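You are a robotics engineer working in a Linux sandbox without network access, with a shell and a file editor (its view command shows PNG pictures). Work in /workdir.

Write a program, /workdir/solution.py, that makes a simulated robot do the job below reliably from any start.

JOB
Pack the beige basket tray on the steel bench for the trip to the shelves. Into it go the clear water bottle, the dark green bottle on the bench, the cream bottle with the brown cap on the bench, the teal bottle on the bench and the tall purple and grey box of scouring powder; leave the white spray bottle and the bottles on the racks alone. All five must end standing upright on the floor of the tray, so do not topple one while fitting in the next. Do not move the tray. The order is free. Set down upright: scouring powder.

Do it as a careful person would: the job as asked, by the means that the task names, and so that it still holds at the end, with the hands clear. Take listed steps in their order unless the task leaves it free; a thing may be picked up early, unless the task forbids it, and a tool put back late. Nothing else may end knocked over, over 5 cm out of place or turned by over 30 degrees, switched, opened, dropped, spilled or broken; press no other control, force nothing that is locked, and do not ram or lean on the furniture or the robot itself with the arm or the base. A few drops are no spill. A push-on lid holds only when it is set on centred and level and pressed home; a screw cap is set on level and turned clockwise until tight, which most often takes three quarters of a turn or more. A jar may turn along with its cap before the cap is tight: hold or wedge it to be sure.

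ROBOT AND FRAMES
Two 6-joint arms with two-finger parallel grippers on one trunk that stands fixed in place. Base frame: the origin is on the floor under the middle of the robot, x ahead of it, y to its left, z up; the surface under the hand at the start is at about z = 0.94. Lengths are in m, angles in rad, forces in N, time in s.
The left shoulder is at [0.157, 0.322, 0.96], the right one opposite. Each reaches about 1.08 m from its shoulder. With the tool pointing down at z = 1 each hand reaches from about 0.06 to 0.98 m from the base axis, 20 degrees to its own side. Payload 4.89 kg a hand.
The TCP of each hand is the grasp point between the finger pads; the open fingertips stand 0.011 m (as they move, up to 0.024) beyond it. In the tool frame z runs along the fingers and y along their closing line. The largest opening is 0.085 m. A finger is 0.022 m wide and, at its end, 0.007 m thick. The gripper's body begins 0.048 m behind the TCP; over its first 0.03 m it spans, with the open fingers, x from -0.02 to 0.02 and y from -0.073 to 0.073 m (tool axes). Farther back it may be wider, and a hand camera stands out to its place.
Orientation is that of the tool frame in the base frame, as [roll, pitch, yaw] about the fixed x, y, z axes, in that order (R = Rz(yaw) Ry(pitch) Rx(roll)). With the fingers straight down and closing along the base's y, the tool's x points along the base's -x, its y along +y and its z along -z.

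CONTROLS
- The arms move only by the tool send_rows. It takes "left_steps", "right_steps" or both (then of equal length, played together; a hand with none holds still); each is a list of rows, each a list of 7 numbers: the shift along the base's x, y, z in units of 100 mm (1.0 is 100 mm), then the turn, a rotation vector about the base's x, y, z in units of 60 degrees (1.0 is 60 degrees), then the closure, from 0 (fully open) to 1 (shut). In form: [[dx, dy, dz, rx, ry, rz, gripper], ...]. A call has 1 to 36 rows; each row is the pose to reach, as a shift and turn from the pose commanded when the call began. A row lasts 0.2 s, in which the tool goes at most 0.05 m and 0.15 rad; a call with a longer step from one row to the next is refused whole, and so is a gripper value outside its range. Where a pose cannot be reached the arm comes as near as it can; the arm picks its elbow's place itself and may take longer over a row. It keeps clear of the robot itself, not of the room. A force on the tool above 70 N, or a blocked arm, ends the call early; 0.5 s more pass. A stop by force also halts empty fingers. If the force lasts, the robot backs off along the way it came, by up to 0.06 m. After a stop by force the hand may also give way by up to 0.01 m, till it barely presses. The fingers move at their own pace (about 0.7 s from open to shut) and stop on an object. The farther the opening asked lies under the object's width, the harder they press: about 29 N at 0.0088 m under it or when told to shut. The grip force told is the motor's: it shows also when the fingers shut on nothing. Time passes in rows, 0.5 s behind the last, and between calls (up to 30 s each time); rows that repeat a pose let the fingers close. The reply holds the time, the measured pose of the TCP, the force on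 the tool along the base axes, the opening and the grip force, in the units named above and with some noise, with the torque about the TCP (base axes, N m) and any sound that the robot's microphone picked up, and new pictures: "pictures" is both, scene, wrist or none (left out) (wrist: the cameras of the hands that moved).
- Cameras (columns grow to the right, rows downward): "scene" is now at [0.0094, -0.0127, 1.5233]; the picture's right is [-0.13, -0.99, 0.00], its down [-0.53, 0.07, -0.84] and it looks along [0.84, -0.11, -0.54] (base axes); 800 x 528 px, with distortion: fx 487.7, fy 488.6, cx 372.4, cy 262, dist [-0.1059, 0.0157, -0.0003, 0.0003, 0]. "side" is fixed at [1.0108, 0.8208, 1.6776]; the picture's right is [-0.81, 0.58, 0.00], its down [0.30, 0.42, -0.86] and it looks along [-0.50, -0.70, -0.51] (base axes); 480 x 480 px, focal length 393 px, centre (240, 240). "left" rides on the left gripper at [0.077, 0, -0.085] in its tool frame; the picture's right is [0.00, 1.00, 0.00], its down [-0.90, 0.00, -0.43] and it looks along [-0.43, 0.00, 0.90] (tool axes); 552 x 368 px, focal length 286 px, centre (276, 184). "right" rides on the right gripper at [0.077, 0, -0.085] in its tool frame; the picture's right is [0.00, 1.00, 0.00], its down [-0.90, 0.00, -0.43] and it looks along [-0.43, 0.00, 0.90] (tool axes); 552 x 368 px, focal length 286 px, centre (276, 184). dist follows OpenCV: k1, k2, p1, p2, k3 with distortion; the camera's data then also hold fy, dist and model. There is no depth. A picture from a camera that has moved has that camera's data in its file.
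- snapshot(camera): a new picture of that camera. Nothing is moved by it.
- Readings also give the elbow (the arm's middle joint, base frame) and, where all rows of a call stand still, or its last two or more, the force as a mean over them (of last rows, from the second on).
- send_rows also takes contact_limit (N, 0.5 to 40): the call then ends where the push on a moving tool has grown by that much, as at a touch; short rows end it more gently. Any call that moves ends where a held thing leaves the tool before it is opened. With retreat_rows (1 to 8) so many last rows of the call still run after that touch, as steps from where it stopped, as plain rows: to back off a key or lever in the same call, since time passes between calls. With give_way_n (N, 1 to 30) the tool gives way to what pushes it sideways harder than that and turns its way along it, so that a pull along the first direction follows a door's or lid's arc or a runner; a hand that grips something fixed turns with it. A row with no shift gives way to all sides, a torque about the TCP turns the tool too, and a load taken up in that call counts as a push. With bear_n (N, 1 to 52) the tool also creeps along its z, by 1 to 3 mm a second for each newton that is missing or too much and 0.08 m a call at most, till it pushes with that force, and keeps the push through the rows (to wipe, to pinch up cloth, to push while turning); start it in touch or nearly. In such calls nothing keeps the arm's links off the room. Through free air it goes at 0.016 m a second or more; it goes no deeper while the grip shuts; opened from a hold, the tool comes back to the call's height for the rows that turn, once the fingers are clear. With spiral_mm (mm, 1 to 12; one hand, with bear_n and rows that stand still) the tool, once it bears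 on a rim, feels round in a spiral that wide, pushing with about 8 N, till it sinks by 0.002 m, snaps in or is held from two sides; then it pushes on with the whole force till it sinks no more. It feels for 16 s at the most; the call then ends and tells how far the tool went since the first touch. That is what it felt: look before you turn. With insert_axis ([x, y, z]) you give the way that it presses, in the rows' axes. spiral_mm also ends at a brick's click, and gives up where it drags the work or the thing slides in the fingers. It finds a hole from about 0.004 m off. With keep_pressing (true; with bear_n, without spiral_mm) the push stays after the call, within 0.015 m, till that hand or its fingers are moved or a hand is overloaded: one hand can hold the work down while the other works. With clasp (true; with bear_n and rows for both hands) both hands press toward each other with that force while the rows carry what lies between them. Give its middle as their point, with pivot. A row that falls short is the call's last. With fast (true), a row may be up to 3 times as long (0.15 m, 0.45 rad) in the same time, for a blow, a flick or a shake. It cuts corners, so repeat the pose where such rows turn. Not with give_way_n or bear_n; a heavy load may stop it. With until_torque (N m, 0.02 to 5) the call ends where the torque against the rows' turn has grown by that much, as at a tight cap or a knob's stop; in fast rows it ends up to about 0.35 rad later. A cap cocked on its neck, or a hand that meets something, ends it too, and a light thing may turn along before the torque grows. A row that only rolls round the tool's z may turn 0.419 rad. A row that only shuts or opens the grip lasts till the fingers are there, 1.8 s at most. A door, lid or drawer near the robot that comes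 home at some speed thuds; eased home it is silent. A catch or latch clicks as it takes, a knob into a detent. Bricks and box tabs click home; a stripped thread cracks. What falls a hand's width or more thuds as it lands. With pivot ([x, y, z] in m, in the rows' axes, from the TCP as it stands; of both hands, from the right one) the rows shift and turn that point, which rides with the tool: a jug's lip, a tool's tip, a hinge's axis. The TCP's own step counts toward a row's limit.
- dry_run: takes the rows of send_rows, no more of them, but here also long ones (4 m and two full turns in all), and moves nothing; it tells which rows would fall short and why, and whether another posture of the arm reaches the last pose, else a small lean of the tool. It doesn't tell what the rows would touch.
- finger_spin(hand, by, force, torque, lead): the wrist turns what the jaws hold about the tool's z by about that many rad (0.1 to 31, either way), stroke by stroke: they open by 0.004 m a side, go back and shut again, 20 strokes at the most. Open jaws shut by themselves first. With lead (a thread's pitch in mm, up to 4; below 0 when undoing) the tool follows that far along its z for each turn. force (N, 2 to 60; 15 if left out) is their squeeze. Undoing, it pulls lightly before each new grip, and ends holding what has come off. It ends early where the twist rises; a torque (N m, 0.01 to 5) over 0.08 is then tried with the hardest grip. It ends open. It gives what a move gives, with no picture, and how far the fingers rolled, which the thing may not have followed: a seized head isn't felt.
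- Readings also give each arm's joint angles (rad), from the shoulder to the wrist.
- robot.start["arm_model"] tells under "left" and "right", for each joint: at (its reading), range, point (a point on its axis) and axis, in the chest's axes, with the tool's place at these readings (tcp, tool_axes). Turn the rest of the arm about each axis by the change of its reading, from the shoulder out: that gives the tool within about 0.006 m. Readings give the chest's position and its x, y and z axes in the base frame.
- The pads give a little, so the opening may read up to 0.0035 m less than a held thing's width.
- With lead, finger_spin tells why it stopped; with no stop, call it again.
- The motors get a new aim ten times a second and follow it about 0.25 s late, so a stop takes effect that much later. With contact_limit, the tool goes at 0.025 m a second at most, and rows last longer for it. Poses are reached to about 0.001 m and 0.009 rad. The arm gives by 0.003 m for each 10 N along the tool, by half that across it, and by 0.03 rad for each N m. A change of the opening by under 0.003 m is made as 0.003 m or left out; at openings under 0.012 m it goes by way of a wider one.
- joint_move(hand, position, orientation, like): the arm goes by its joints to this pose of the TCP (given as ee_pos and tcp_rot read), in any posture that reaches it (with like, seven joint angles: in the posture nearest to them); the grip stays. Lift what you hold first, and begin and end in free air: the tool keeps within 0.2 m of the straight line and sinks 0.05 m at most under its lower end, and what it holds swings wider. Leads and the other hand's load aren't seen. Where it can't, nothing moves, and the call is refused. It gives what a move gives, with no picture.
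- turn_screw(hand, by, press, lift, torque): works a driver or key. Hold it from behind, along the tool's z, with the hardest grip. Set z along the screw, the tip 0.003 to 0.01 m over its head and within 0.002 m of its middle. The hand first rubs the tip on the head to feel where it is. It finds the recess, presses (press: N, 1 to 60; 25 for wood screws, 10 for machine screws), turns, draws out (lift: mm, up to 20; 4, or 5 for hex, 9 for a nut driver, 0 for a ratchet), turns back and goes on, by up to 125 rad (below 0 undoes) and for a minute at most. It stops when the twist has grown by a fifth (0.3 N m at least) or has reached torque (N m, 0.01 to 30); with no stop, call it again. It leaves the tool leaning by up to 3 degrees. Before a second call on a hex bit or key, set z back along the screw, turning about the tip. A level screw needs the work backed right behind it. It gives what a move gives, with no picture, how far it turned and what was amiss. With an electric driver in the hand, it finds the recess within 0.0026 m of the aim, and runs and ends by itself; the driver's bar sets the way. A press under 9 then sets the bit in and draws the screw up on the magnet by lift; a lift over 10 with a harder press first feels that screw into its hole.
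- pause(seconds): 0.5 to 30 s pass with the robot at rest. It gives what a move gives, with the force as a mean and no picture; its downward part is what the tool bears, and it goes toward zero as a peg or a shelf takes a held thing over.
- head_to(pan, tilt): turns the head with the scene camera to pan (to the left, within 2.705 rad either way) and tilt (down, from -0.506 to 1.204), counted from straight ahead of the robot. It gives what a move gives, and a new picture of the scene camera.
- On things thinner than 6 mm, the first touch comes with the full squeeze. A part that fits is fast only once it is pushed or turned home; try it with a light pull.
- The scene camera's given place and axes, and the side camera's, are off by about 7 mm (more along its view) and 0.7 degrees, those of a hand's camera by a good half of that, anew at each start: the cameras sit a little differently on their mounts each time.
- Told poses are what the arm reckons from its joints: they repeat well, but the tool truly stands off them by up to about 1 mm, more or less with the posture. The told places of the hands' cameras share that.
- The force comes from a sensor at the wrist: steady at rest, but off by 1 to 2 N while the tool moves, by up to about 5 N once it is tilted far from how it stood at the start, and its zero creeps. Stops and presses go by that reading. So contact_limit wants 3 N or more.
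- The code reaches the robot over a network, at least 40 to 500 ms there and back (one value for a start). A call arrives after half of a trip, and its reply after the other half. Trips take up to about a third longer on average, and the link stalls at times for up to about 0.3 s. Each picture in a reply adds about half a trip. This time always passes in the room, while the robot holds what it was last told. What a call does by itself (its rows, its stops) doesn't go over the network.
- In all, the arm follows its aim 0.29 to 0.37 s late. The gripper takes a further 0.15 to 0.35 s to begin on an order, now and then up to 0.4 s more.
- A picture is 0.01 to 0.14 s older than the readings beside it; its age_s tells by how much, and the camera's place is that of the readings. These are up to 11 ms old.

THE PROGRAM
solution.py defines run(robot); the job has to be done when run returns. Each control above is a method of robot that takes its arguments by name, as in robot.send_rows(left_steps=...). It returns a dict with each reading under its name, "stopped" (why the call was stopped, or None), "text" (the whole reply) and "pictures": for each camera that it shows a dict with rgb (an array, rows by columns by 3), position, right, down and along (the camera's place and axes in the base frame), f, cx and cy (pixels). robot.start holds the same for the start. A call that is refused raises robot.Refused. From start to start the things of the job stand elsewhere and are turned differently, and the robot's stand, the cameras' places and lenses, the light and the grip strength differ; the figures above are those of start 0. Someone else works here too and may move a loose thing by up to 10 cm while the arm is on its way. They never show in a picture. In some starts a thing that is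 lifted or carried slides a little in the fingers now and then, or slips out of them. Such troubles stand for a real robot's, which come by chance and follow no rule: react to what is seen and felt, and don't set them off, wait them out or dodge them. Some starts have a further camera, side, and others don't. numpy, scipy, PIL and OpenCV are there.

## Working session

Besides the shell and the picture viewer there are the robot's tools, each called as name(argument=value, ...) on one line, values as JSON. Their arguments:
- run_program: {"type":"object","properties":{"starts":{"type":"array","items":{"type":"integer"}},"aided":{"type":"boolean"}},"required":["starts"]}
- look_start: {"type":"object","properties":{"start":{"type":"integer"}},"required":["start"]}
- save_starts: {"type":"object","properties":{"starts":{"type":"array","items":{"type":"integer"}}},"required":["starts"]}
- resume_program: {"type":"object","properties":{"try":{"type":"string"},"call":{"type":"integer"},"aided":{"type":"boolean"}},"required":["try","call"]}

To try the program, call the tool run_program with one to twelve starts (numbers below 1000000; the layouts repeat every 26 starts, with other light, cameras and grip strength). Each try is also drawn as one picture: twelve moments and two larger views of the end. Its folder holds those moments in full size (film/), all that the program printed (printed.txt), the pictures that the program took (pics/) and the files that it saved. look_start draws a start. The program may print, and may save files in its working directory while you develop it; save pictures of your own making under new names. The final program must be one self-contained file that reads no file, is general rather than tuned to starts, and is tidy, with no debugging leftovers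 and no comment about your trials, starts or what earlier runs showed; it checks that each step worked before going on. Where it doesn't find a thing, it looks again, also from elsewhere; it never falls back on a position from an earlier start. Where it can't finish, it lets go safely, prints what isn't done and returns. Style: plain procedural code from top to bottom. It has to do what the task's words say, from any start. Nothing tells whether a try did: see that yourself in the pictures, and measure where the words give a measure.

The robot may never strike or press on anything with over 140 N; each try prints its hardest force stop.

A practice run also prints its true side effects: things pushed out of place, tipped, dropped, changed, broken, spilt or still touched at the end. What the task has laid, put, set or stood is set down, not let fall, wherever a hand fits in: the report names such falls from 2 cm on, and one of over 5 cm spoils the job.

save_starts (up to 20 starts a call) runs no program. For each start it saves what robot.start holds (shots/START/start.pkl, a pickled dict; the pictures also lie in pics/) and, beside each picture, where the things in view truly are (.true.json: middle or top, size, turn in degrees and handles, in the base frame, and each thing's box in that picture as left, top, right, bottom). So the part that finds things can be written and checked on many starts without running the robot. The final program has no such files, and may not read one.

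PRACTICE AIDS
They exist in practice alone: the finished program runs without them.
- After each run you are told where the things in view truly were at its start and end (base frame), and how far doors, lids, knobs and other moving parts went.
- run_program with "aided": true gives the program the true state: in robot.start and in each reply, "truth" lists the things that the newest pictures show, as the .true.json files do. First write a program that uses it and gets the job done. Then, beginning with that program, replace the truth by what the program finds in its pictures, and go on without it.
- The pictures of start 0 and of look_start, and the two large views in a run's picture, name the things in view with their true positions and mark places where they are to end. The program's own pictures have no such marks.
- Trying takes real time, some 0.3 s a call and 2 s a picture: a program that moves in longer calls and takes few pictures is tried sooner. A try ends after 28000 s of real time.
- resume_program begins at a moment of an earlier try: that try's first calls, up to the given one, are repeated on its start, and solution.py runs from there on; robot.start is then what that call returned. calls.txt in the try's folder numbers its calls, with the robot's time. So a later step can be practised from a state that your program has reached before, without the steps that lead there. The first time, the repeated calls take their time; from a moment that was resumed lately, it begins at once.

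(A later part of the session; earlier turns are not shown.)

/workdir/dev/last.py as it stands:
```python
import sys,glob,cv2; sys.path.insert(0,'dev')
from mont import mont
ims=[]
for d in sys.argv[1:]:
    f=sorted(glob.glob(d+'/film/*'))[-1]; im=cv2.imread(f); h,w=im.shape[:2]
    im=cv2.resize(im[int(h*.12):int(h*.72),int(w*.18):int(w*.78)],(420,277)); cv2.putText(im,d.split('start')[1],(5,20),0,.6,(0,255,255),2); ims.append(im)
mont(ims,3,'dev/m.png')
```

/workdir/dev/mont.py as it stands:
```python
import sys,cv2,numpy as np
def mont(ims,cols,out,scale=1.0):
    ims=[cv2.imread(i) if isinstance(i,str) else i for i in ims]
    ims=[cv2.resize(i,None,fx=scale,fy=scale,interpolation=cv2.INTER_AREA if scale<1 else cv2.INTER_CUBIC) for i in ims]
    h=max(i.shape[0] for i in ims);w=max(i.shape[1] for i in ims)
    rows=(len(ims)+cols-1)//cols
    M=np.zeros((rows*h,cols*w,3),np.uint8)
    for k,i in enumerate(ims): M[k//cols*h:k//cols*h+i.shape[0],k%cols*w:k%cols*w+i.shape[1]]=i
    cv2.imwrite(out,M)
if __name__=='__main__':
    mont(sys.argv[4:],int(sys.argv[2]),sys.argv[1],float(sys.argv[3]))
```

```bash
cd /workdir; md5sum solution.py; wc -l solution.py; ls runs | tail -20; ls runs/030_start257
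```

```text
7e7e3aee3e0922ba6b5644323c4707a5  solution.py
1280 solution.py
028_start243
028_start244
028_start245
028_start246
028_start247
029_start242
029_start243
029_start246
030_start248
030_start249
030_start250
030_start251
030_start252
030_start253
030_start254
030_start255
030_start256
030_start257
030_start258
030_start259
calls.txt
film
film.png
pics
printed.txt
solution.py
```

View /workdir/runs/030_start257/film.png

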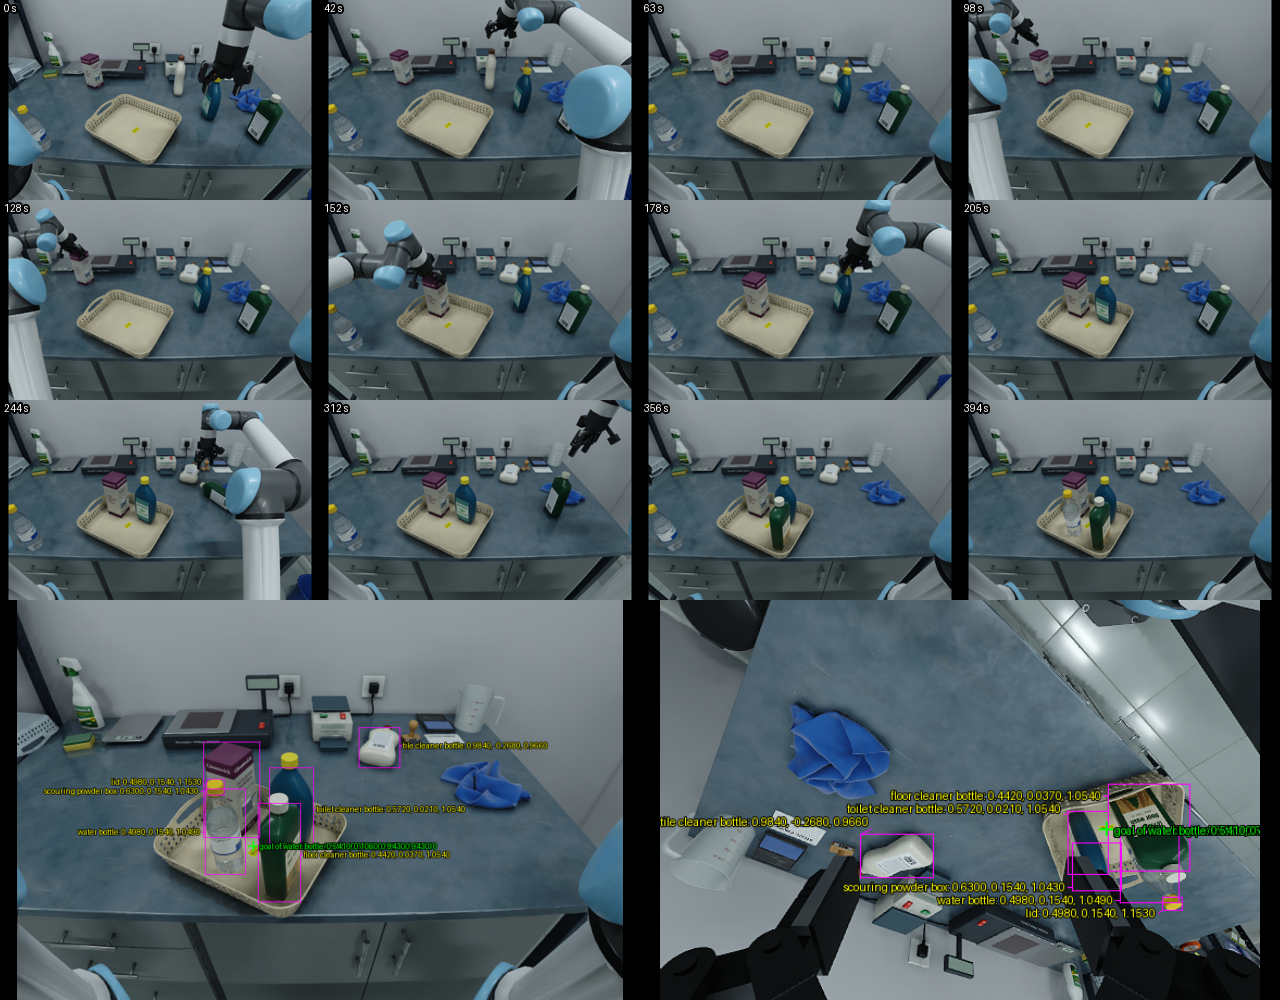

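```bash
cd /workdir; cat runs/030_start257/printed.txt | cut -c1-400; echo; head -70 runs/030_start257/calls.txt | cut -c1-200; python3 dev/last.py runs/030_start2{48,49,50,51,52,53,54,55,56,57,58,59}
```

```text
The cream bottle slipped out of the fingers.
The box of scouring powder slipped out of the fingers.
The green bottle slipped out of the fingers.
The green bottle has fallen over and has to be stood up.
The green bottle slipped out of the fingers.
The green bottle has fallen over and has to be stood up.
Not standing in the tray: cream bottle

1 3.3 s send_rows
2 6.6 s send_rows
3 7.8 s head_to
4 7.9 s snapshot
5 8.1 s snapshot
6 8.3 s snapshot
7 42.5 s send_rows
8 42.6 s snapshot
9 42.7 s snapshot
10 45.9 s send_rows
11 51.2 s send_rows
12 51.3 s snapshot
13 54.0 s send_rows
14 57.0 s send_rows
15 58.5 s send_rows
16 62.9 s send_rows
17 63.0 s snapshot
18 63.2 s snapshot
19 63.3 s snapshot
20 79.5 s send_rows
21 79.6 s snapshot
22 79.8 s snapshot
23 86.1 s send_rows
24 91.4 s send_rows
25 91.6 s snapshot
26 93.6 s send_rows
27 96.0 s send_rows
28 97.5 s send_rows
29 101.7 s send_rows
30 101.8 s snapshot
31 102.0 s snapshot
32 102.1 s snapshot
33 116.5 s send_rows
34 116.7 s snapshot
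35 116.8 s snapshot
36 122.2 s send_rows
37 127.5 s send_rows
38 127.6 s snapshot
39 129.7 s send_rows
40 133.4 s send_rows
41 133.5 s snapshot
42 133.7 s snapshot
43 142.6 s send_rows
44 142.7 s snapshot
45 142.8 s snapshot
46 150.0 s send_rows
47 151.9 s send_rows
48 154.8 s send_rows
49 158.2 s send_rows
50 158.3 s snapshot
51 158.4 s snapshot
52 158.6 s snapshot
53 167.1 s send_rows
54 167.2 s snapshot
55 167.4 s snapshot
56 170.3 s send_rows
57 175.6 s send_rows
58 175.8 s snapshot
59 178.4 s send_rows
60 181.7 s send_rows
61 181.8 s snapshot
62 182.0 s snapshot
63 186.8 s send_rows
64 186.9 s snapshot
65 187.1 s snapshot
66 196.2 s send_rows
67 198.1 s send_rows
68 200.9 s send_rows
69 204.9 s send_rows
70 205.0 s snapshot
```

```bash
cd /workdir; cat src/a_head.py src/e_run.py
```

```text
"""Stands four bottles and a box upright in the tray on the bench.

The pose of a thing is (x, y, yaw, lean, heading, rise): where its middle is, how it is turned, how far
its axis leans and toward where, and how far its lowest point is above the bench.
The pose of a hand is (x, y, z, azimuth, tilt): its closing line stays level, and the fingers point
tilt away from straight down, toward the azimuth.
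"""
from itertools import product
from types import SimpleNamespace

import cv2
import numpy as np
from scipy.optimize import least_squares, minimize
from scipy.spatial import cKDTree
from scipy.spatial.transform import Rotation

UP = np.array([0.0, 0.0, 1.0])
BENCH = 0.94
EDGE = 0.45  # the bench's front edge is no farther ahead than this
MIDDLE = 0.11
TRAY_FLOOR = np.array([0.147, 0.117])
FLOOR_RISE = 0.003
THINGS = {'cream': 'cream bottle', 'box': 'box of scouring powder', 'teal': 'teal bottle', 'green': 'green bottle',
          'water': 'water bottle'}
RANDOM = np.random.default_rng(1)

# Outlines in mm: how square the cross-section is, then (height, half length, half width) from foot to top.
CAP = [(206, 13, 13), (206, 16, 16), (225, 16, 16)]
OUTLINES = {
    'box': (60, [(0, 37.5, 37.5), (200, 37.5, 37.5)]),
    'cream': (2.8, [(0, 47, 23), (8, 53, 25.5), (32, 55.5, 27), (97, 41.5, 25), (155, 50, 26.5), (176, 42, 24),
                    (195, 18, 16), (200, 14, 13)] + CAP),
    'teal': (2.8, [(0, 39, 20.5), (6, 42, 22), (50, 47, 24.5), (90, 49.5, 25.5), (130, 48.5, 25), (153, 43.5, 23),
                   (168, 34, 20.5), (183, 23.5, 17), (198, 14.5, 13.5)] + CAP),
    'green': (4.5, [(0, 41, 21), (6, 43.5, 23), (168, 43.5, 23), (185, 39, 22), (194, 22, 16), (199, 14, 13.5)] + CAP),
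    'water': (2, [(0, 26, 26), (10, 32, 32), (133, 32, 32), (183, 15.5, 15.5), (186, 13, 13), (197, 13, 13),
                  (197, 15.5, 15.5), (216, 15.5, 15.5)]),
    'tray': (9, [(0, 160, 129), (60, 177, 147)]),
}

# Colours as (warmth, tint, lightness) in log units, counted from the bench's: mean and spread.
COLOURS = {
    'bench': ((-0.03, 0.0, -0.05), (0.1, 0.03, 0.25)),
    'dark': ((0.15, 0.02, -1.1), (0.2, 0.08, 0.35)),
    'blue': ((-0.9, 0.12, -0.1), (0.3, 0.08, 0.4)),
    'pale': ((0.29, 0.015, 0.35), (0.07, 0.025, 0.28)),
    'beige': ((0.46, -0.02, 0.15), (0.06, 0.03, 0.42)),
    'brown': ((0.92, 0.11, -0.55), (0.17, 0.05, 0.3)),
    'purple': ((0.37, 0.5, -0.55), (0.13, 0.15, 0.45)),
    'teal': ((-0.88, -0.24, -0.78), (0.27, 0.1, 0.3)),
    'green': ((-0.15, -0.44, -1.05), (0.16, 0.13, 0.35)),
    'glossy teal': ((-0.5, -0.17, -0.4), (0.18, 0.06, 0.25)),
    'glossy green': ((-0.06, -0.22, -0.5), (0.12, 0.07, 0.25)),
    'yellow': ((1.55, -0.5, 0.1), (0.35, 0.16, 0.3)),
}
# A material's weight, and how much each colour speaks for it; colours that are not named count -1.
MATERIALS = {
    'tray': (1, {'beige': 1, 'yellow': 1, 'pale': -0.2, 'dark': -0.5}),
    'cream': (0.8, {'pale': 1, 'beige': -0.1, 'brown': 0}),
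    'white': (0.8, {'pale': 1, 'beige': -0.3}),
    'label': (0.7, {'pale': 1, 'blue': 1, 'beige': -0.5, 'bench': -0.7}),
    'print': (0.25, {'pale': 1, 'beige': 0.5, 'brown': 0.5, 'dark': 0, 'green': 1, 'teal': 1, 'glossy green': 1,
                     'glossy teal': 1}),
    'clear': (0.2, {'pale': 1, 'bench': 0.3, 'beige': 0.3, 'dark': 0, 'blue': 0, 'yellow': 0}),
    'card': (0.8, {'pale': 1, 'beige': -0.3, 'purple': -0.5}),
    'band': (1, {'purple': 1, 'pale': 0.5}),
    'purple': (1.5, {'purple': 1}),
    'brown': (2.5, {'brown': 1}),
    'yellow': (2.5, {'yellow': 1}),
    'teal': (1, {'teal': 1, 'glossy teal': 1, 'glossy green': 0, 'yellow': 0}),
    'green': (1, {'green': 1, 'glossy green': 1, 'pale': -0.7}),
}
TOP_MATERIAL = {'box': 'purple', 'cream': 'brown', 'teal': 'yellow', 'green': 'white', 'water': 'yellow',
                'tray': 'tray'}
WEIGHTS = np.float32([weight for weight, _ in MATERIALS.values()])


# ---------------------------------------------------------------- shapes

def materials(name, points):
    """The material of each point (mm) on a thing's surface."""
    x, _, z = np.abs(points.T)
    if name == 'tray':
        return np.full(len(z), 'tray')
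    if name == 'box':
        return np.select([(z > 199.9) | (z < 0.1), (z > 167) | (z < 20)], ['purple', 'band'], 'card')
    if name == 'water':
        return np.select([z >= 197, (z > 62) & (z < 112)], ['yellow', 'label'], 'clear')
    return np.select([z >= 206, (x < 32.5) & (z > 18) & (z < 134)], [TOP_MATERIAL[name], 'print'], name)


def surface(name, count):
    """Points spread over a thing's surface, about its middle, with normal, area and material."""
    power, outline = OUTLINES[name]
    outline = np.array([(0, 0.01, 0.01)] + outline + [(outline[-1][0], 0.01, 0.01)])
    run = np.r_[0, np.cumsum(np.linalg.norm(np.diff(outline[:, :2], axis=0), axis=1))]
    z, a, b = (np.interp(np.linspace(0, run[-1], 400), run, column)[:, None] for column in outline.T)
    angle = np.linspace(0, 2 * np.pi, 361)
    power = np.where((z > 196) & (name != 'box'), 2, power)
    radius = (np.abs(np.cos(angle)) ** power + np.abs(np.sin(angle)) ** power) ** (-1 / power)
    grid = np.stack([a * radius * np.cos(angle), b * radius * np.sin(angle), z + 0 * radius], -1)
    if name == 'tray':
        grid[..., 2] *= 1 + 0.27 * np.clip((80 - np.abs(grid[..., 1])) / 30, 0, 1)  # the handles
    points = (grid[1:, 1:] + grid[:-1, :-1]).reshape(-1, 3) / 2
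    normals = np.cross(grid[:-1, 1:] - grid[1:, :-1], grid[1:, 1:] - grid[:-1, :-1]).reshape(-1, 3) / 2
    area = np.linalg.norm(normals, axis=1)
    weight = area * np.where(points[:, 2] > 196, 1 if name == 'box' else 4, 1)
    jitter = np.arange(count) * 0.618034 % 1
    pick = np.searchsorted(np.cumsum(weight) / weight.sum(), (np.arange(count) + jitter) / count)
    return SimpleNamespace(
        points=np.float32(points[pick] / 1000 - MIDDLE * UP), normals=np.float32(normals[pick] / area[pick, None]),
        area=np.float32(area[pick] / weight[pick] * weight.sum() / count / 1e6),
        material=np.array([list(MATERIALS).index(m) for m in materials(name, points[pick])]))


def top_part(name, shape):
    """The cap of a bottle or the head of the box, in the one colour that tells it from other pale things."""
    part = shape.points[:, 2] + MIDDLE > {'box': 0.17, 'water': 0.197, 'tray': 0}.get(name, 0.206)
    return SimpleNamespace(points=shape.points[part], normals=shape.normals[part], area=shape.area[part],
                           material=np.full(part.sum(), list(MATERIALS).index(TOP_MATERIAL[name])))


def pieces(name, shape):
    """Overlapping, nearly convex groups of a thing's points: rings from foot to top, or stretches of tray wall."""
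    order, count = np.arange(len(shape.points)), 6
    if name == 'tray':
        order, count = np.argsort(np.arctan2(shape.points[:, 1], shape.points[:, 0])), 30
        order = order[np.abs(shape.normals[order, 2]) < 0.6]
        order = np.r_[order, order[:len(order) // count]]
    groups = np.array_split(order, 3 * count + 1)
    return [np.concatenate(groups[k:k + 4]) for k in range(0, 3 * count, 3)]


COARSE = {name: surface(name, 300) for name in OUTLINES}
MEDIUM = {name: surface(name, 1500) for name in OUTLINES}
FINE = {name: surface(name, 4000) for name in OUTLINES}
PIECES = {name: pieces(name, shape) for name, shape in FINE.items()}
TOPS = {name: top_part(name, shape) for name, shape in FINE.items()}


def wrap(angle, period=2 * np.pi):
    return (angle + period / 2) % period - period / 2


def combinations(*values):
    """Every combination of the given values, one to a row."""
    return np.stack(np.meshgrid(*values, indexing='ij'), -1).reshape(-1, len(values)).astype(float)


def thing_frames(name, poses):
    """Middles and rotation matrices of a thing at these poses."""
    x, y, yaw, lean, heading, rise = np.reshape(poses, (-1, 6)).T
    turns = Rotation.from_rotvec(np.c_[-np.sin(heading), np.cos(heading), 0 * lean] * lean[:, None])
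    turns = (turns * Rotation.from_rotvec(yaw[:, None] * UP)).as_matrix()
    return np.c_[x, y, BENCH + rise - (turns[:, 2] @ COARSE[name].points.T).min(1)], turns


def thing_points(name, poses, detail=FINE):
    middles, turns = thing_frames(name, poses)
    points = detail[name].points @ turns.transpose(0, 2, 1) + middles[:, None]
    return points.reshape(*np.shape(poses)[:-1], -1, 3)


def tray_margin(tray, points):
    """How far a set of points stays inside the flat part of the tray's floor, seen from above."""
    axes = np.array([[np.cos(tray[2]), -np.sin(tray[2])], [np.sin(tray[2]), np.cos(tray[2])]])
    beyond = np.abs((points[..., :2] - tray[:2]) @ axes) - TRAY_FLOOR + 0.03
    return (0.03 - np.linalg.norm(np.maximum(beyond, 0), axis=-1) - np.minimum(beyond.max(-1), 0)).min(-1)




# ---------------------------------------------------------------- moving

def send(cell, hand, poses, **options):
    """Plays these hand poses as rows; without poses the hand stands still while the fingers move."""
    turn = Rotation.from_euler('xyz', cell.reply[hand + '_tcp_rot'])
    rows = np.zeros((4, 6)) if poses is None else np.c_[
        (poses[:, :3] - cell.reply[hand + '_ee_pos']) / 0.1,
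        (Rotation.from_matrix(tool_axes(poses)) * turn.inv()).as_rotvec() / (np.pi / 3)]
    rows = [row + [cell.closure[hand]] for row in rows.tolist()]
    try:
        cell.reply = cell.robot.send_rows(**{hand + '_steps': rows}, **options)
    except cell.robot.Refused as refusal:
        cell.reply = {**cell.reply, 'stopped': f'refused: {refusal}'}
    trace(cell, hand, poses)  #DBG


def go(cell, hand, waypoints, speed=0.2, **options):
    """Moves a hand through waypoints, easing in and out; tells whether it got there."""
    route = np.vstack([measured_pose(cell.reply, hand), waypoints])
    steps = np.diff(route, axis=0)
    times = np.maximum(np.linalg.norm(steps[:, :3], axis=1) / speed,
                       np.linalg.norm(steps[:, 3:], axis=1) / min(0.6, 4 * speed))
    times = np.r_[0, np.cumsum(times + 1e-6)]
    count = int(times[-1] / 0.2) + 3
    pace = np.cumsum(np.minimum(np.minimum(np.arange(count), np.arange(count)[::-1]) + 1, 3))
    poses = np.stack([np.interp(pace / pace[-1] * times[-1], times, column) for column in route.T], 1)
    for part in np.array_split(poses, -(-count // 36)):
        send(cell, hand, part, **options)
        if cell.reply['stopped'] or np.linalg.norm(cell.reply[hand + '_ee_pos'] - part[-1, :3]) > 0.012:
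            return False
    return True


def set_fingers(cell, hand, opening):
    """Opens the fingers that far, or shuts them with 0; returns the opening that they come to."""
    cell.closure[hand] = 1 - opening / OPEN
    send(cell, hand, None)
    if opening and cell.reply[hand + '_width'] < opening - 0.004:
        send(cell, hand, None)
    return cell.reply[hand + '_width']


def holds(cell, hand, name):
    return abs(cell.reply[hand + '_width'] - WIDTH[name]) < 0.005


def travel(cell, hand, goal):
    """Brings the empty hand over the things to a pose; tells whether it got there."""
    here = measured_pose(cell.reply, hand)
    if np.abs(here - goal).max() < 0.02:
        return True
    route = plan_transit(hand, obstacles(cell), here, goal)
    return route is not None and go(cell, hand, route)


def park(cell, hand):
    """Brings the empty hand back to its place beside the work, with its fingers open."""
    cell.closure[hand] = 0.0
    if not travel(cell, hand, park_pose(hand)):
        here = measured_pose(cell.reply, hand)
        go(cell, hand, [np.r_[here[:2], max(here[2], CLEAR_HEIGHT), here[3:]]], 0.08)
        go(cell, hand, [np.r_[(3 * here[:2] + park_pose(hand)[:2]) / 4, 1.36, here[3:]]], 0.12)
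        go(cell, hand, [park_pose(hand)], 0.12)


def pictures(cell, cameras):
    """A reply that holds new pictures of these cameras."""
    replies = [cell.robot.snapshot(camera=camera) for camera in cameras]
    record(cell, replies)  #DBG
    return {**cell.reply, 'pictures': {camera: reply['pictures'][camera] for camera, reply in zip(cameras, replies)}}


def look(cell, *cameras):
    return make_views(cell, pictures(cell, cameras))


# ---------------------------------------------------------------- the job

HEAD_TILT = 0.68
LOOKOUTS = (('left', 0.5, 0.1), ('right', 0.5, -0.1), ('left', 0.6, 0.45), ('right', 0.6, -0.45))


def first_survey(cell):
    """Parks the arms, finds the things and sets the cameras right."""
    for hand in SIDE:
        here = measured_pose(cell.reply, hand)
        go(cell, hand, [np.r_[here[:2], 1.34, here[3:]], park_pose(hand)])
    cell.robot.head_to(pan=0, tilt=HEAD_TILT)
    parked = pictures(cell, ('scene', *SIDE))
    cell.bench = {camera: bench_colour(raw_view(picture)) for camera, picture in parked['pictures'].items()}
    cell.errors = {'scene': np.zeros(6), **{hand: mount_error(hand, (cell.robot.start, parked)) for hand in SIDE}}
    views = make_views(cell, parked)
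    for name in ('tray', *THINGS):
        seen = sights(cell, name, views, slack=3)
        for pose in search(cell, name, views, False):
            if name not in cell.poses and is_shown(name, pose, seen):
                cell.poses[name] = pose
    if cell.poses:
        calibrate(cell, views + make_views(cell, cell.robot.start))
    for name, pose in cell.poses.items():
        cell.poses[name] = fit(name, pose, sights(cell, name, views), (0.003, 0.2))
    cell.first = SimpleNamespace(poses=dict(cell.poses), views=views)
    log('errors', {c: np.round(e * 1000, 1).tolist() for c, e in cell.errors.items()})  #DBG
    return views


def survey(cell, views):
    """Checks all things in the views from the parked hands, and looks from further places for any that are lost."""
    update(cell, views)
    for name in cell.lost:
        cell.last_seen[name] = cell.poses.pop(name)
    cell.lost.clear()
    further = []
    for hand, x, y in ((None, 0, 0), *LOOKOUTS):
        missing = [name for name in ('tray', *THINGS) if name not in cell.poses]
        if hand and missing:
            cell.robot.head_to(pan=y, tilt=HEAD_TILT)
            further = look(cell, 'scene')
            cell.robot.head_to(pan=0, tilt=HEAD_TILT)
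            travel(cell, hand, np.array([x, y, 1.36, 0, 0.1]))
            further += look(cell, hand)
            park(cell, hand)
        for name in missing:
            pose, _ = locate(cell, name, views + further, cell.last_seen.get(name) if abs(y) < 0.3 else None)
            if pose is not None:
                log('   FOUND', name, np.round(pose, 3))  #DBG
                cell.poses[name] = pose
                check(cell)  #DBG


def next_move(cell):
    """The next move, or None; fallen things are seen to first, as they may lie in the way of the others."""
    fallen = [name for name in THINGS if name in cell.poses and cell.poses[name][3] > 0]
    for move in sorted((plan_move(cell, name) for name in fallen), key=lambda move: move.cost):
        if np.isfinite(move.cost):
            return move
    move = plan_turn(cell) if 'box' in fallen and abs(cell.poses['box'][3] - np.pi / 2) < 0.15 else None
    if move:
        return move
    standing = {name for name in THINGS if name in cell.poses and name not in fallen}
    packed = {name for name in standing if is_packed(cell, name)}
    for placed in (cell.placed & packed, packed):
        cell.placed = placed
        moves = plan_packing(cell) if standing - placed else []
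        for name in sorted(standing - packed - {move.name for move in moves}):
            move = plan_nearer(cell, name)
            if move:
                return move
        if moves:
            return moves[0]
    return None


def take(cell, move):
    """Looks at the thing from close by and grips it; returns the move as corrected, or None if that failed."""
    name, hand = move.name, move.hand
    if not travel(cell, hand, hover_poses(move.hands[0])):
        return None
    for _ in range(3):
        changed = update(cell, look(cell, hand, 'scene'), name)
        if changed or cell.lost and all(failed.name != name for failed in cell.failures):
            return None
        before, move = move.hands[0], replan(cell, move)
        if not np.isfinite(move.cost) or not go(cell, hand, [hover_poses(move.hands[0])], 0.1):
            return None
        if (np.abs(move.hands[0] - before) < (0.005, 0.005, 0.005, 0.12, 0.13)).all():
            break
    opening = grip_opening(name, move.path[0])
    if opening < OPEN:
        set_fingers(cell, hand, opening)
    if go(cell, hand, move.hands[:1], 0.025, contact_limit=6):
        quality = likeness(name, move.path[0], sights(cell, name, look(cell, hand), slack=3))[1]
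        log('  at grip [ 0', quality, ']')  #DBG
        if quality > -0.15:
            set_fingers(cell, hand, 0)
            if holds(cell, hand, name):
                return move
    let_go(cell, hand, opening)
    return None


def let_go(cell, hand, opening):
    """Opens the fingers and draws the hand back the way that it closes in."""
    set_fingers(cell, hand, opening)
    go(cell, hand, [hover_poses(measured_pose(cell.reply, hand))], 0.06)


def carry(cell, move, hands, speed):
    """Moves the hand through these poses, noting its trail; tells whether it got there and still holds the thing."""
    route = between(np.vstack([measured_pose(cell.reply, move.hand), hands]), 5)
    arrived = go(cell, move.hand, hands, speed)
    cell.trail.extend(route[:np.linalg.norm(route - measured_pose(cell.reply, move.hand), axis=1).argmin() + 1])
    return arrived and holds(cell, move.hand, move.name)


def lower(cell, move, goal):
    """Lowers the held thing till it is borne; tells whether that happened with the hand at about this pose."""
    last = np.inf
    for _ in range(4):
        arrived = go(cell, move.hand, [goal - (0, 0, 0.01, 0, 0)], 0.025, contact_limit=4)
        above = cell.reply[move.hand + '_ee_pos'][2] - goal[2]
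        if not holds(cell, move.hand, move.name):
            return False
        if arrived or above < 0.006 or last - above < 0.003:
            return above < SLIDE[move.name] + 0.008
        last = above
    return False


def unchanged(cell, move, pose):
    """Looks round with the thing held at this pose; tells whether all else is still as it was."""
    cell.poses[move.name] = pose
    return not update(cell, look(cell, move.hand, 'scene'))


def bring(cell, move):
    """Takes the gripped thing along its way and sets it down; returns its pose then, or None if that failed."""
    name, hand = move.name, move.hand
    if move.path[0, 3] > 0:
        done = carry(cell, move, move.hands[1:-1], 0.06) and lower(cell, move, move.hands[-1])
        return move.path[-1] if done else None
    for _ in range(4):
        if not carry(cell, move, [move.hands[0] + (0, 0, 0.012, 0, 0), move.hands[1]], 0.05):
            return None
        if unchanged(cell, move, move.path[1]):
            if not carry(cell, move, move.hands[2:4], 0.1):
                return None
            if unchanged(cell, move, move.path[3]):
                if lower(cell, move, move.hands[4]):
                    cell.placed.add(name)
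                    return move.path[4]
                if not carry(cell, move, move.hands[3:4], 0.05):
                    return None
                update(cell, look(cell, hand, 'scene'), 'tray')
        held = (hand, carrying(name, move.path[0], move.hands[0], cell.poses[name]))
        choices = [plan_move(cell, name, layout[name], held=held) for _, layout in tray_layouts(cell)[:4]]
        move = min(choices, key=lambda choice: choice.cost)
        if not np.isfinite(move.cost):
            return None
    return None


def handle(cell, planned):
    """Does one move from the grip to the release, and leaves the hand empty whatever happens."""
    name, hand = planned.name, planned.hand
    move = take(cell, planned)
    if move is None:
        cell.failures.append(planned)
        return
    cell.held, cell.trail = name, []
    cell.placed.discard(name)
    cell.poses[name] = bring(cell, move)
    cell.held = None
    log('  handled', name, cell.poses[name] is not None)  #DBG
    if cell.poses[name] is None:
        del cell.poses[name]
        if set_fingers(cell, hand, 0) > 0.01:
            cell.failures.append(planned)
            way_back = [pose for pose in cell.trail[::-1] if pose[2] > move.hands[0, 2] + 0.02]
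            if not way_back or carry(cell, move, way_back, 0.08) or holds(cell, hand, name):
                here = measured_pose(cell.reply, hand)
                lower(cell, move, np.r_[here[:2], move.hands[0, 2], here[3:]])
        else:
            print(f'The {THINGS[name]} slipped out of the fingers.')
        cell.last_seen[name] = measured_pose(cell.reply, hand)
    if cell.reply[hand + '_width'] > 0.01:
        let_go(cell, hand, RELEASE[name])


def run(robot):
    cell = SimpleNamespace(robot=robot, reply=robot.start, closure={hand: 0.0 for hand in SIDE}, poses={}, held=None,
                           trail=[], placed=set(), lost=set(), last_seen={}, failures=[])
    survey(cell, first_survey(cell))
    for _ in range(25):
        move = next_move(cell) if 'tray' in cell.poses else None
        if move is None:
            break
        log(f'MOVE {move.name} {move.hand} c{move.cost:.1f}', np.round(move.hands[0], 3), np.round(move.path[-1], 3), np.round(move.hands[-1, 4], 2))  #DBG
        if move.path[0, 3] > 0:
            print(f'The {THINGS[move.name]} has fallen over and has to be stood up.')
        handle(cell, move)
        park(cell, move.hand)
        survey(cell, look(cell, 'scene', *SIDE))
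    left = [THINGS[name] for name in THINGS if 'tray' not in cell.poses or not is_packed(cell, name)]
    print('Not standing in the tray: ' + ', '.join(left) if left else 'All five things stand upright in the tray.')
```

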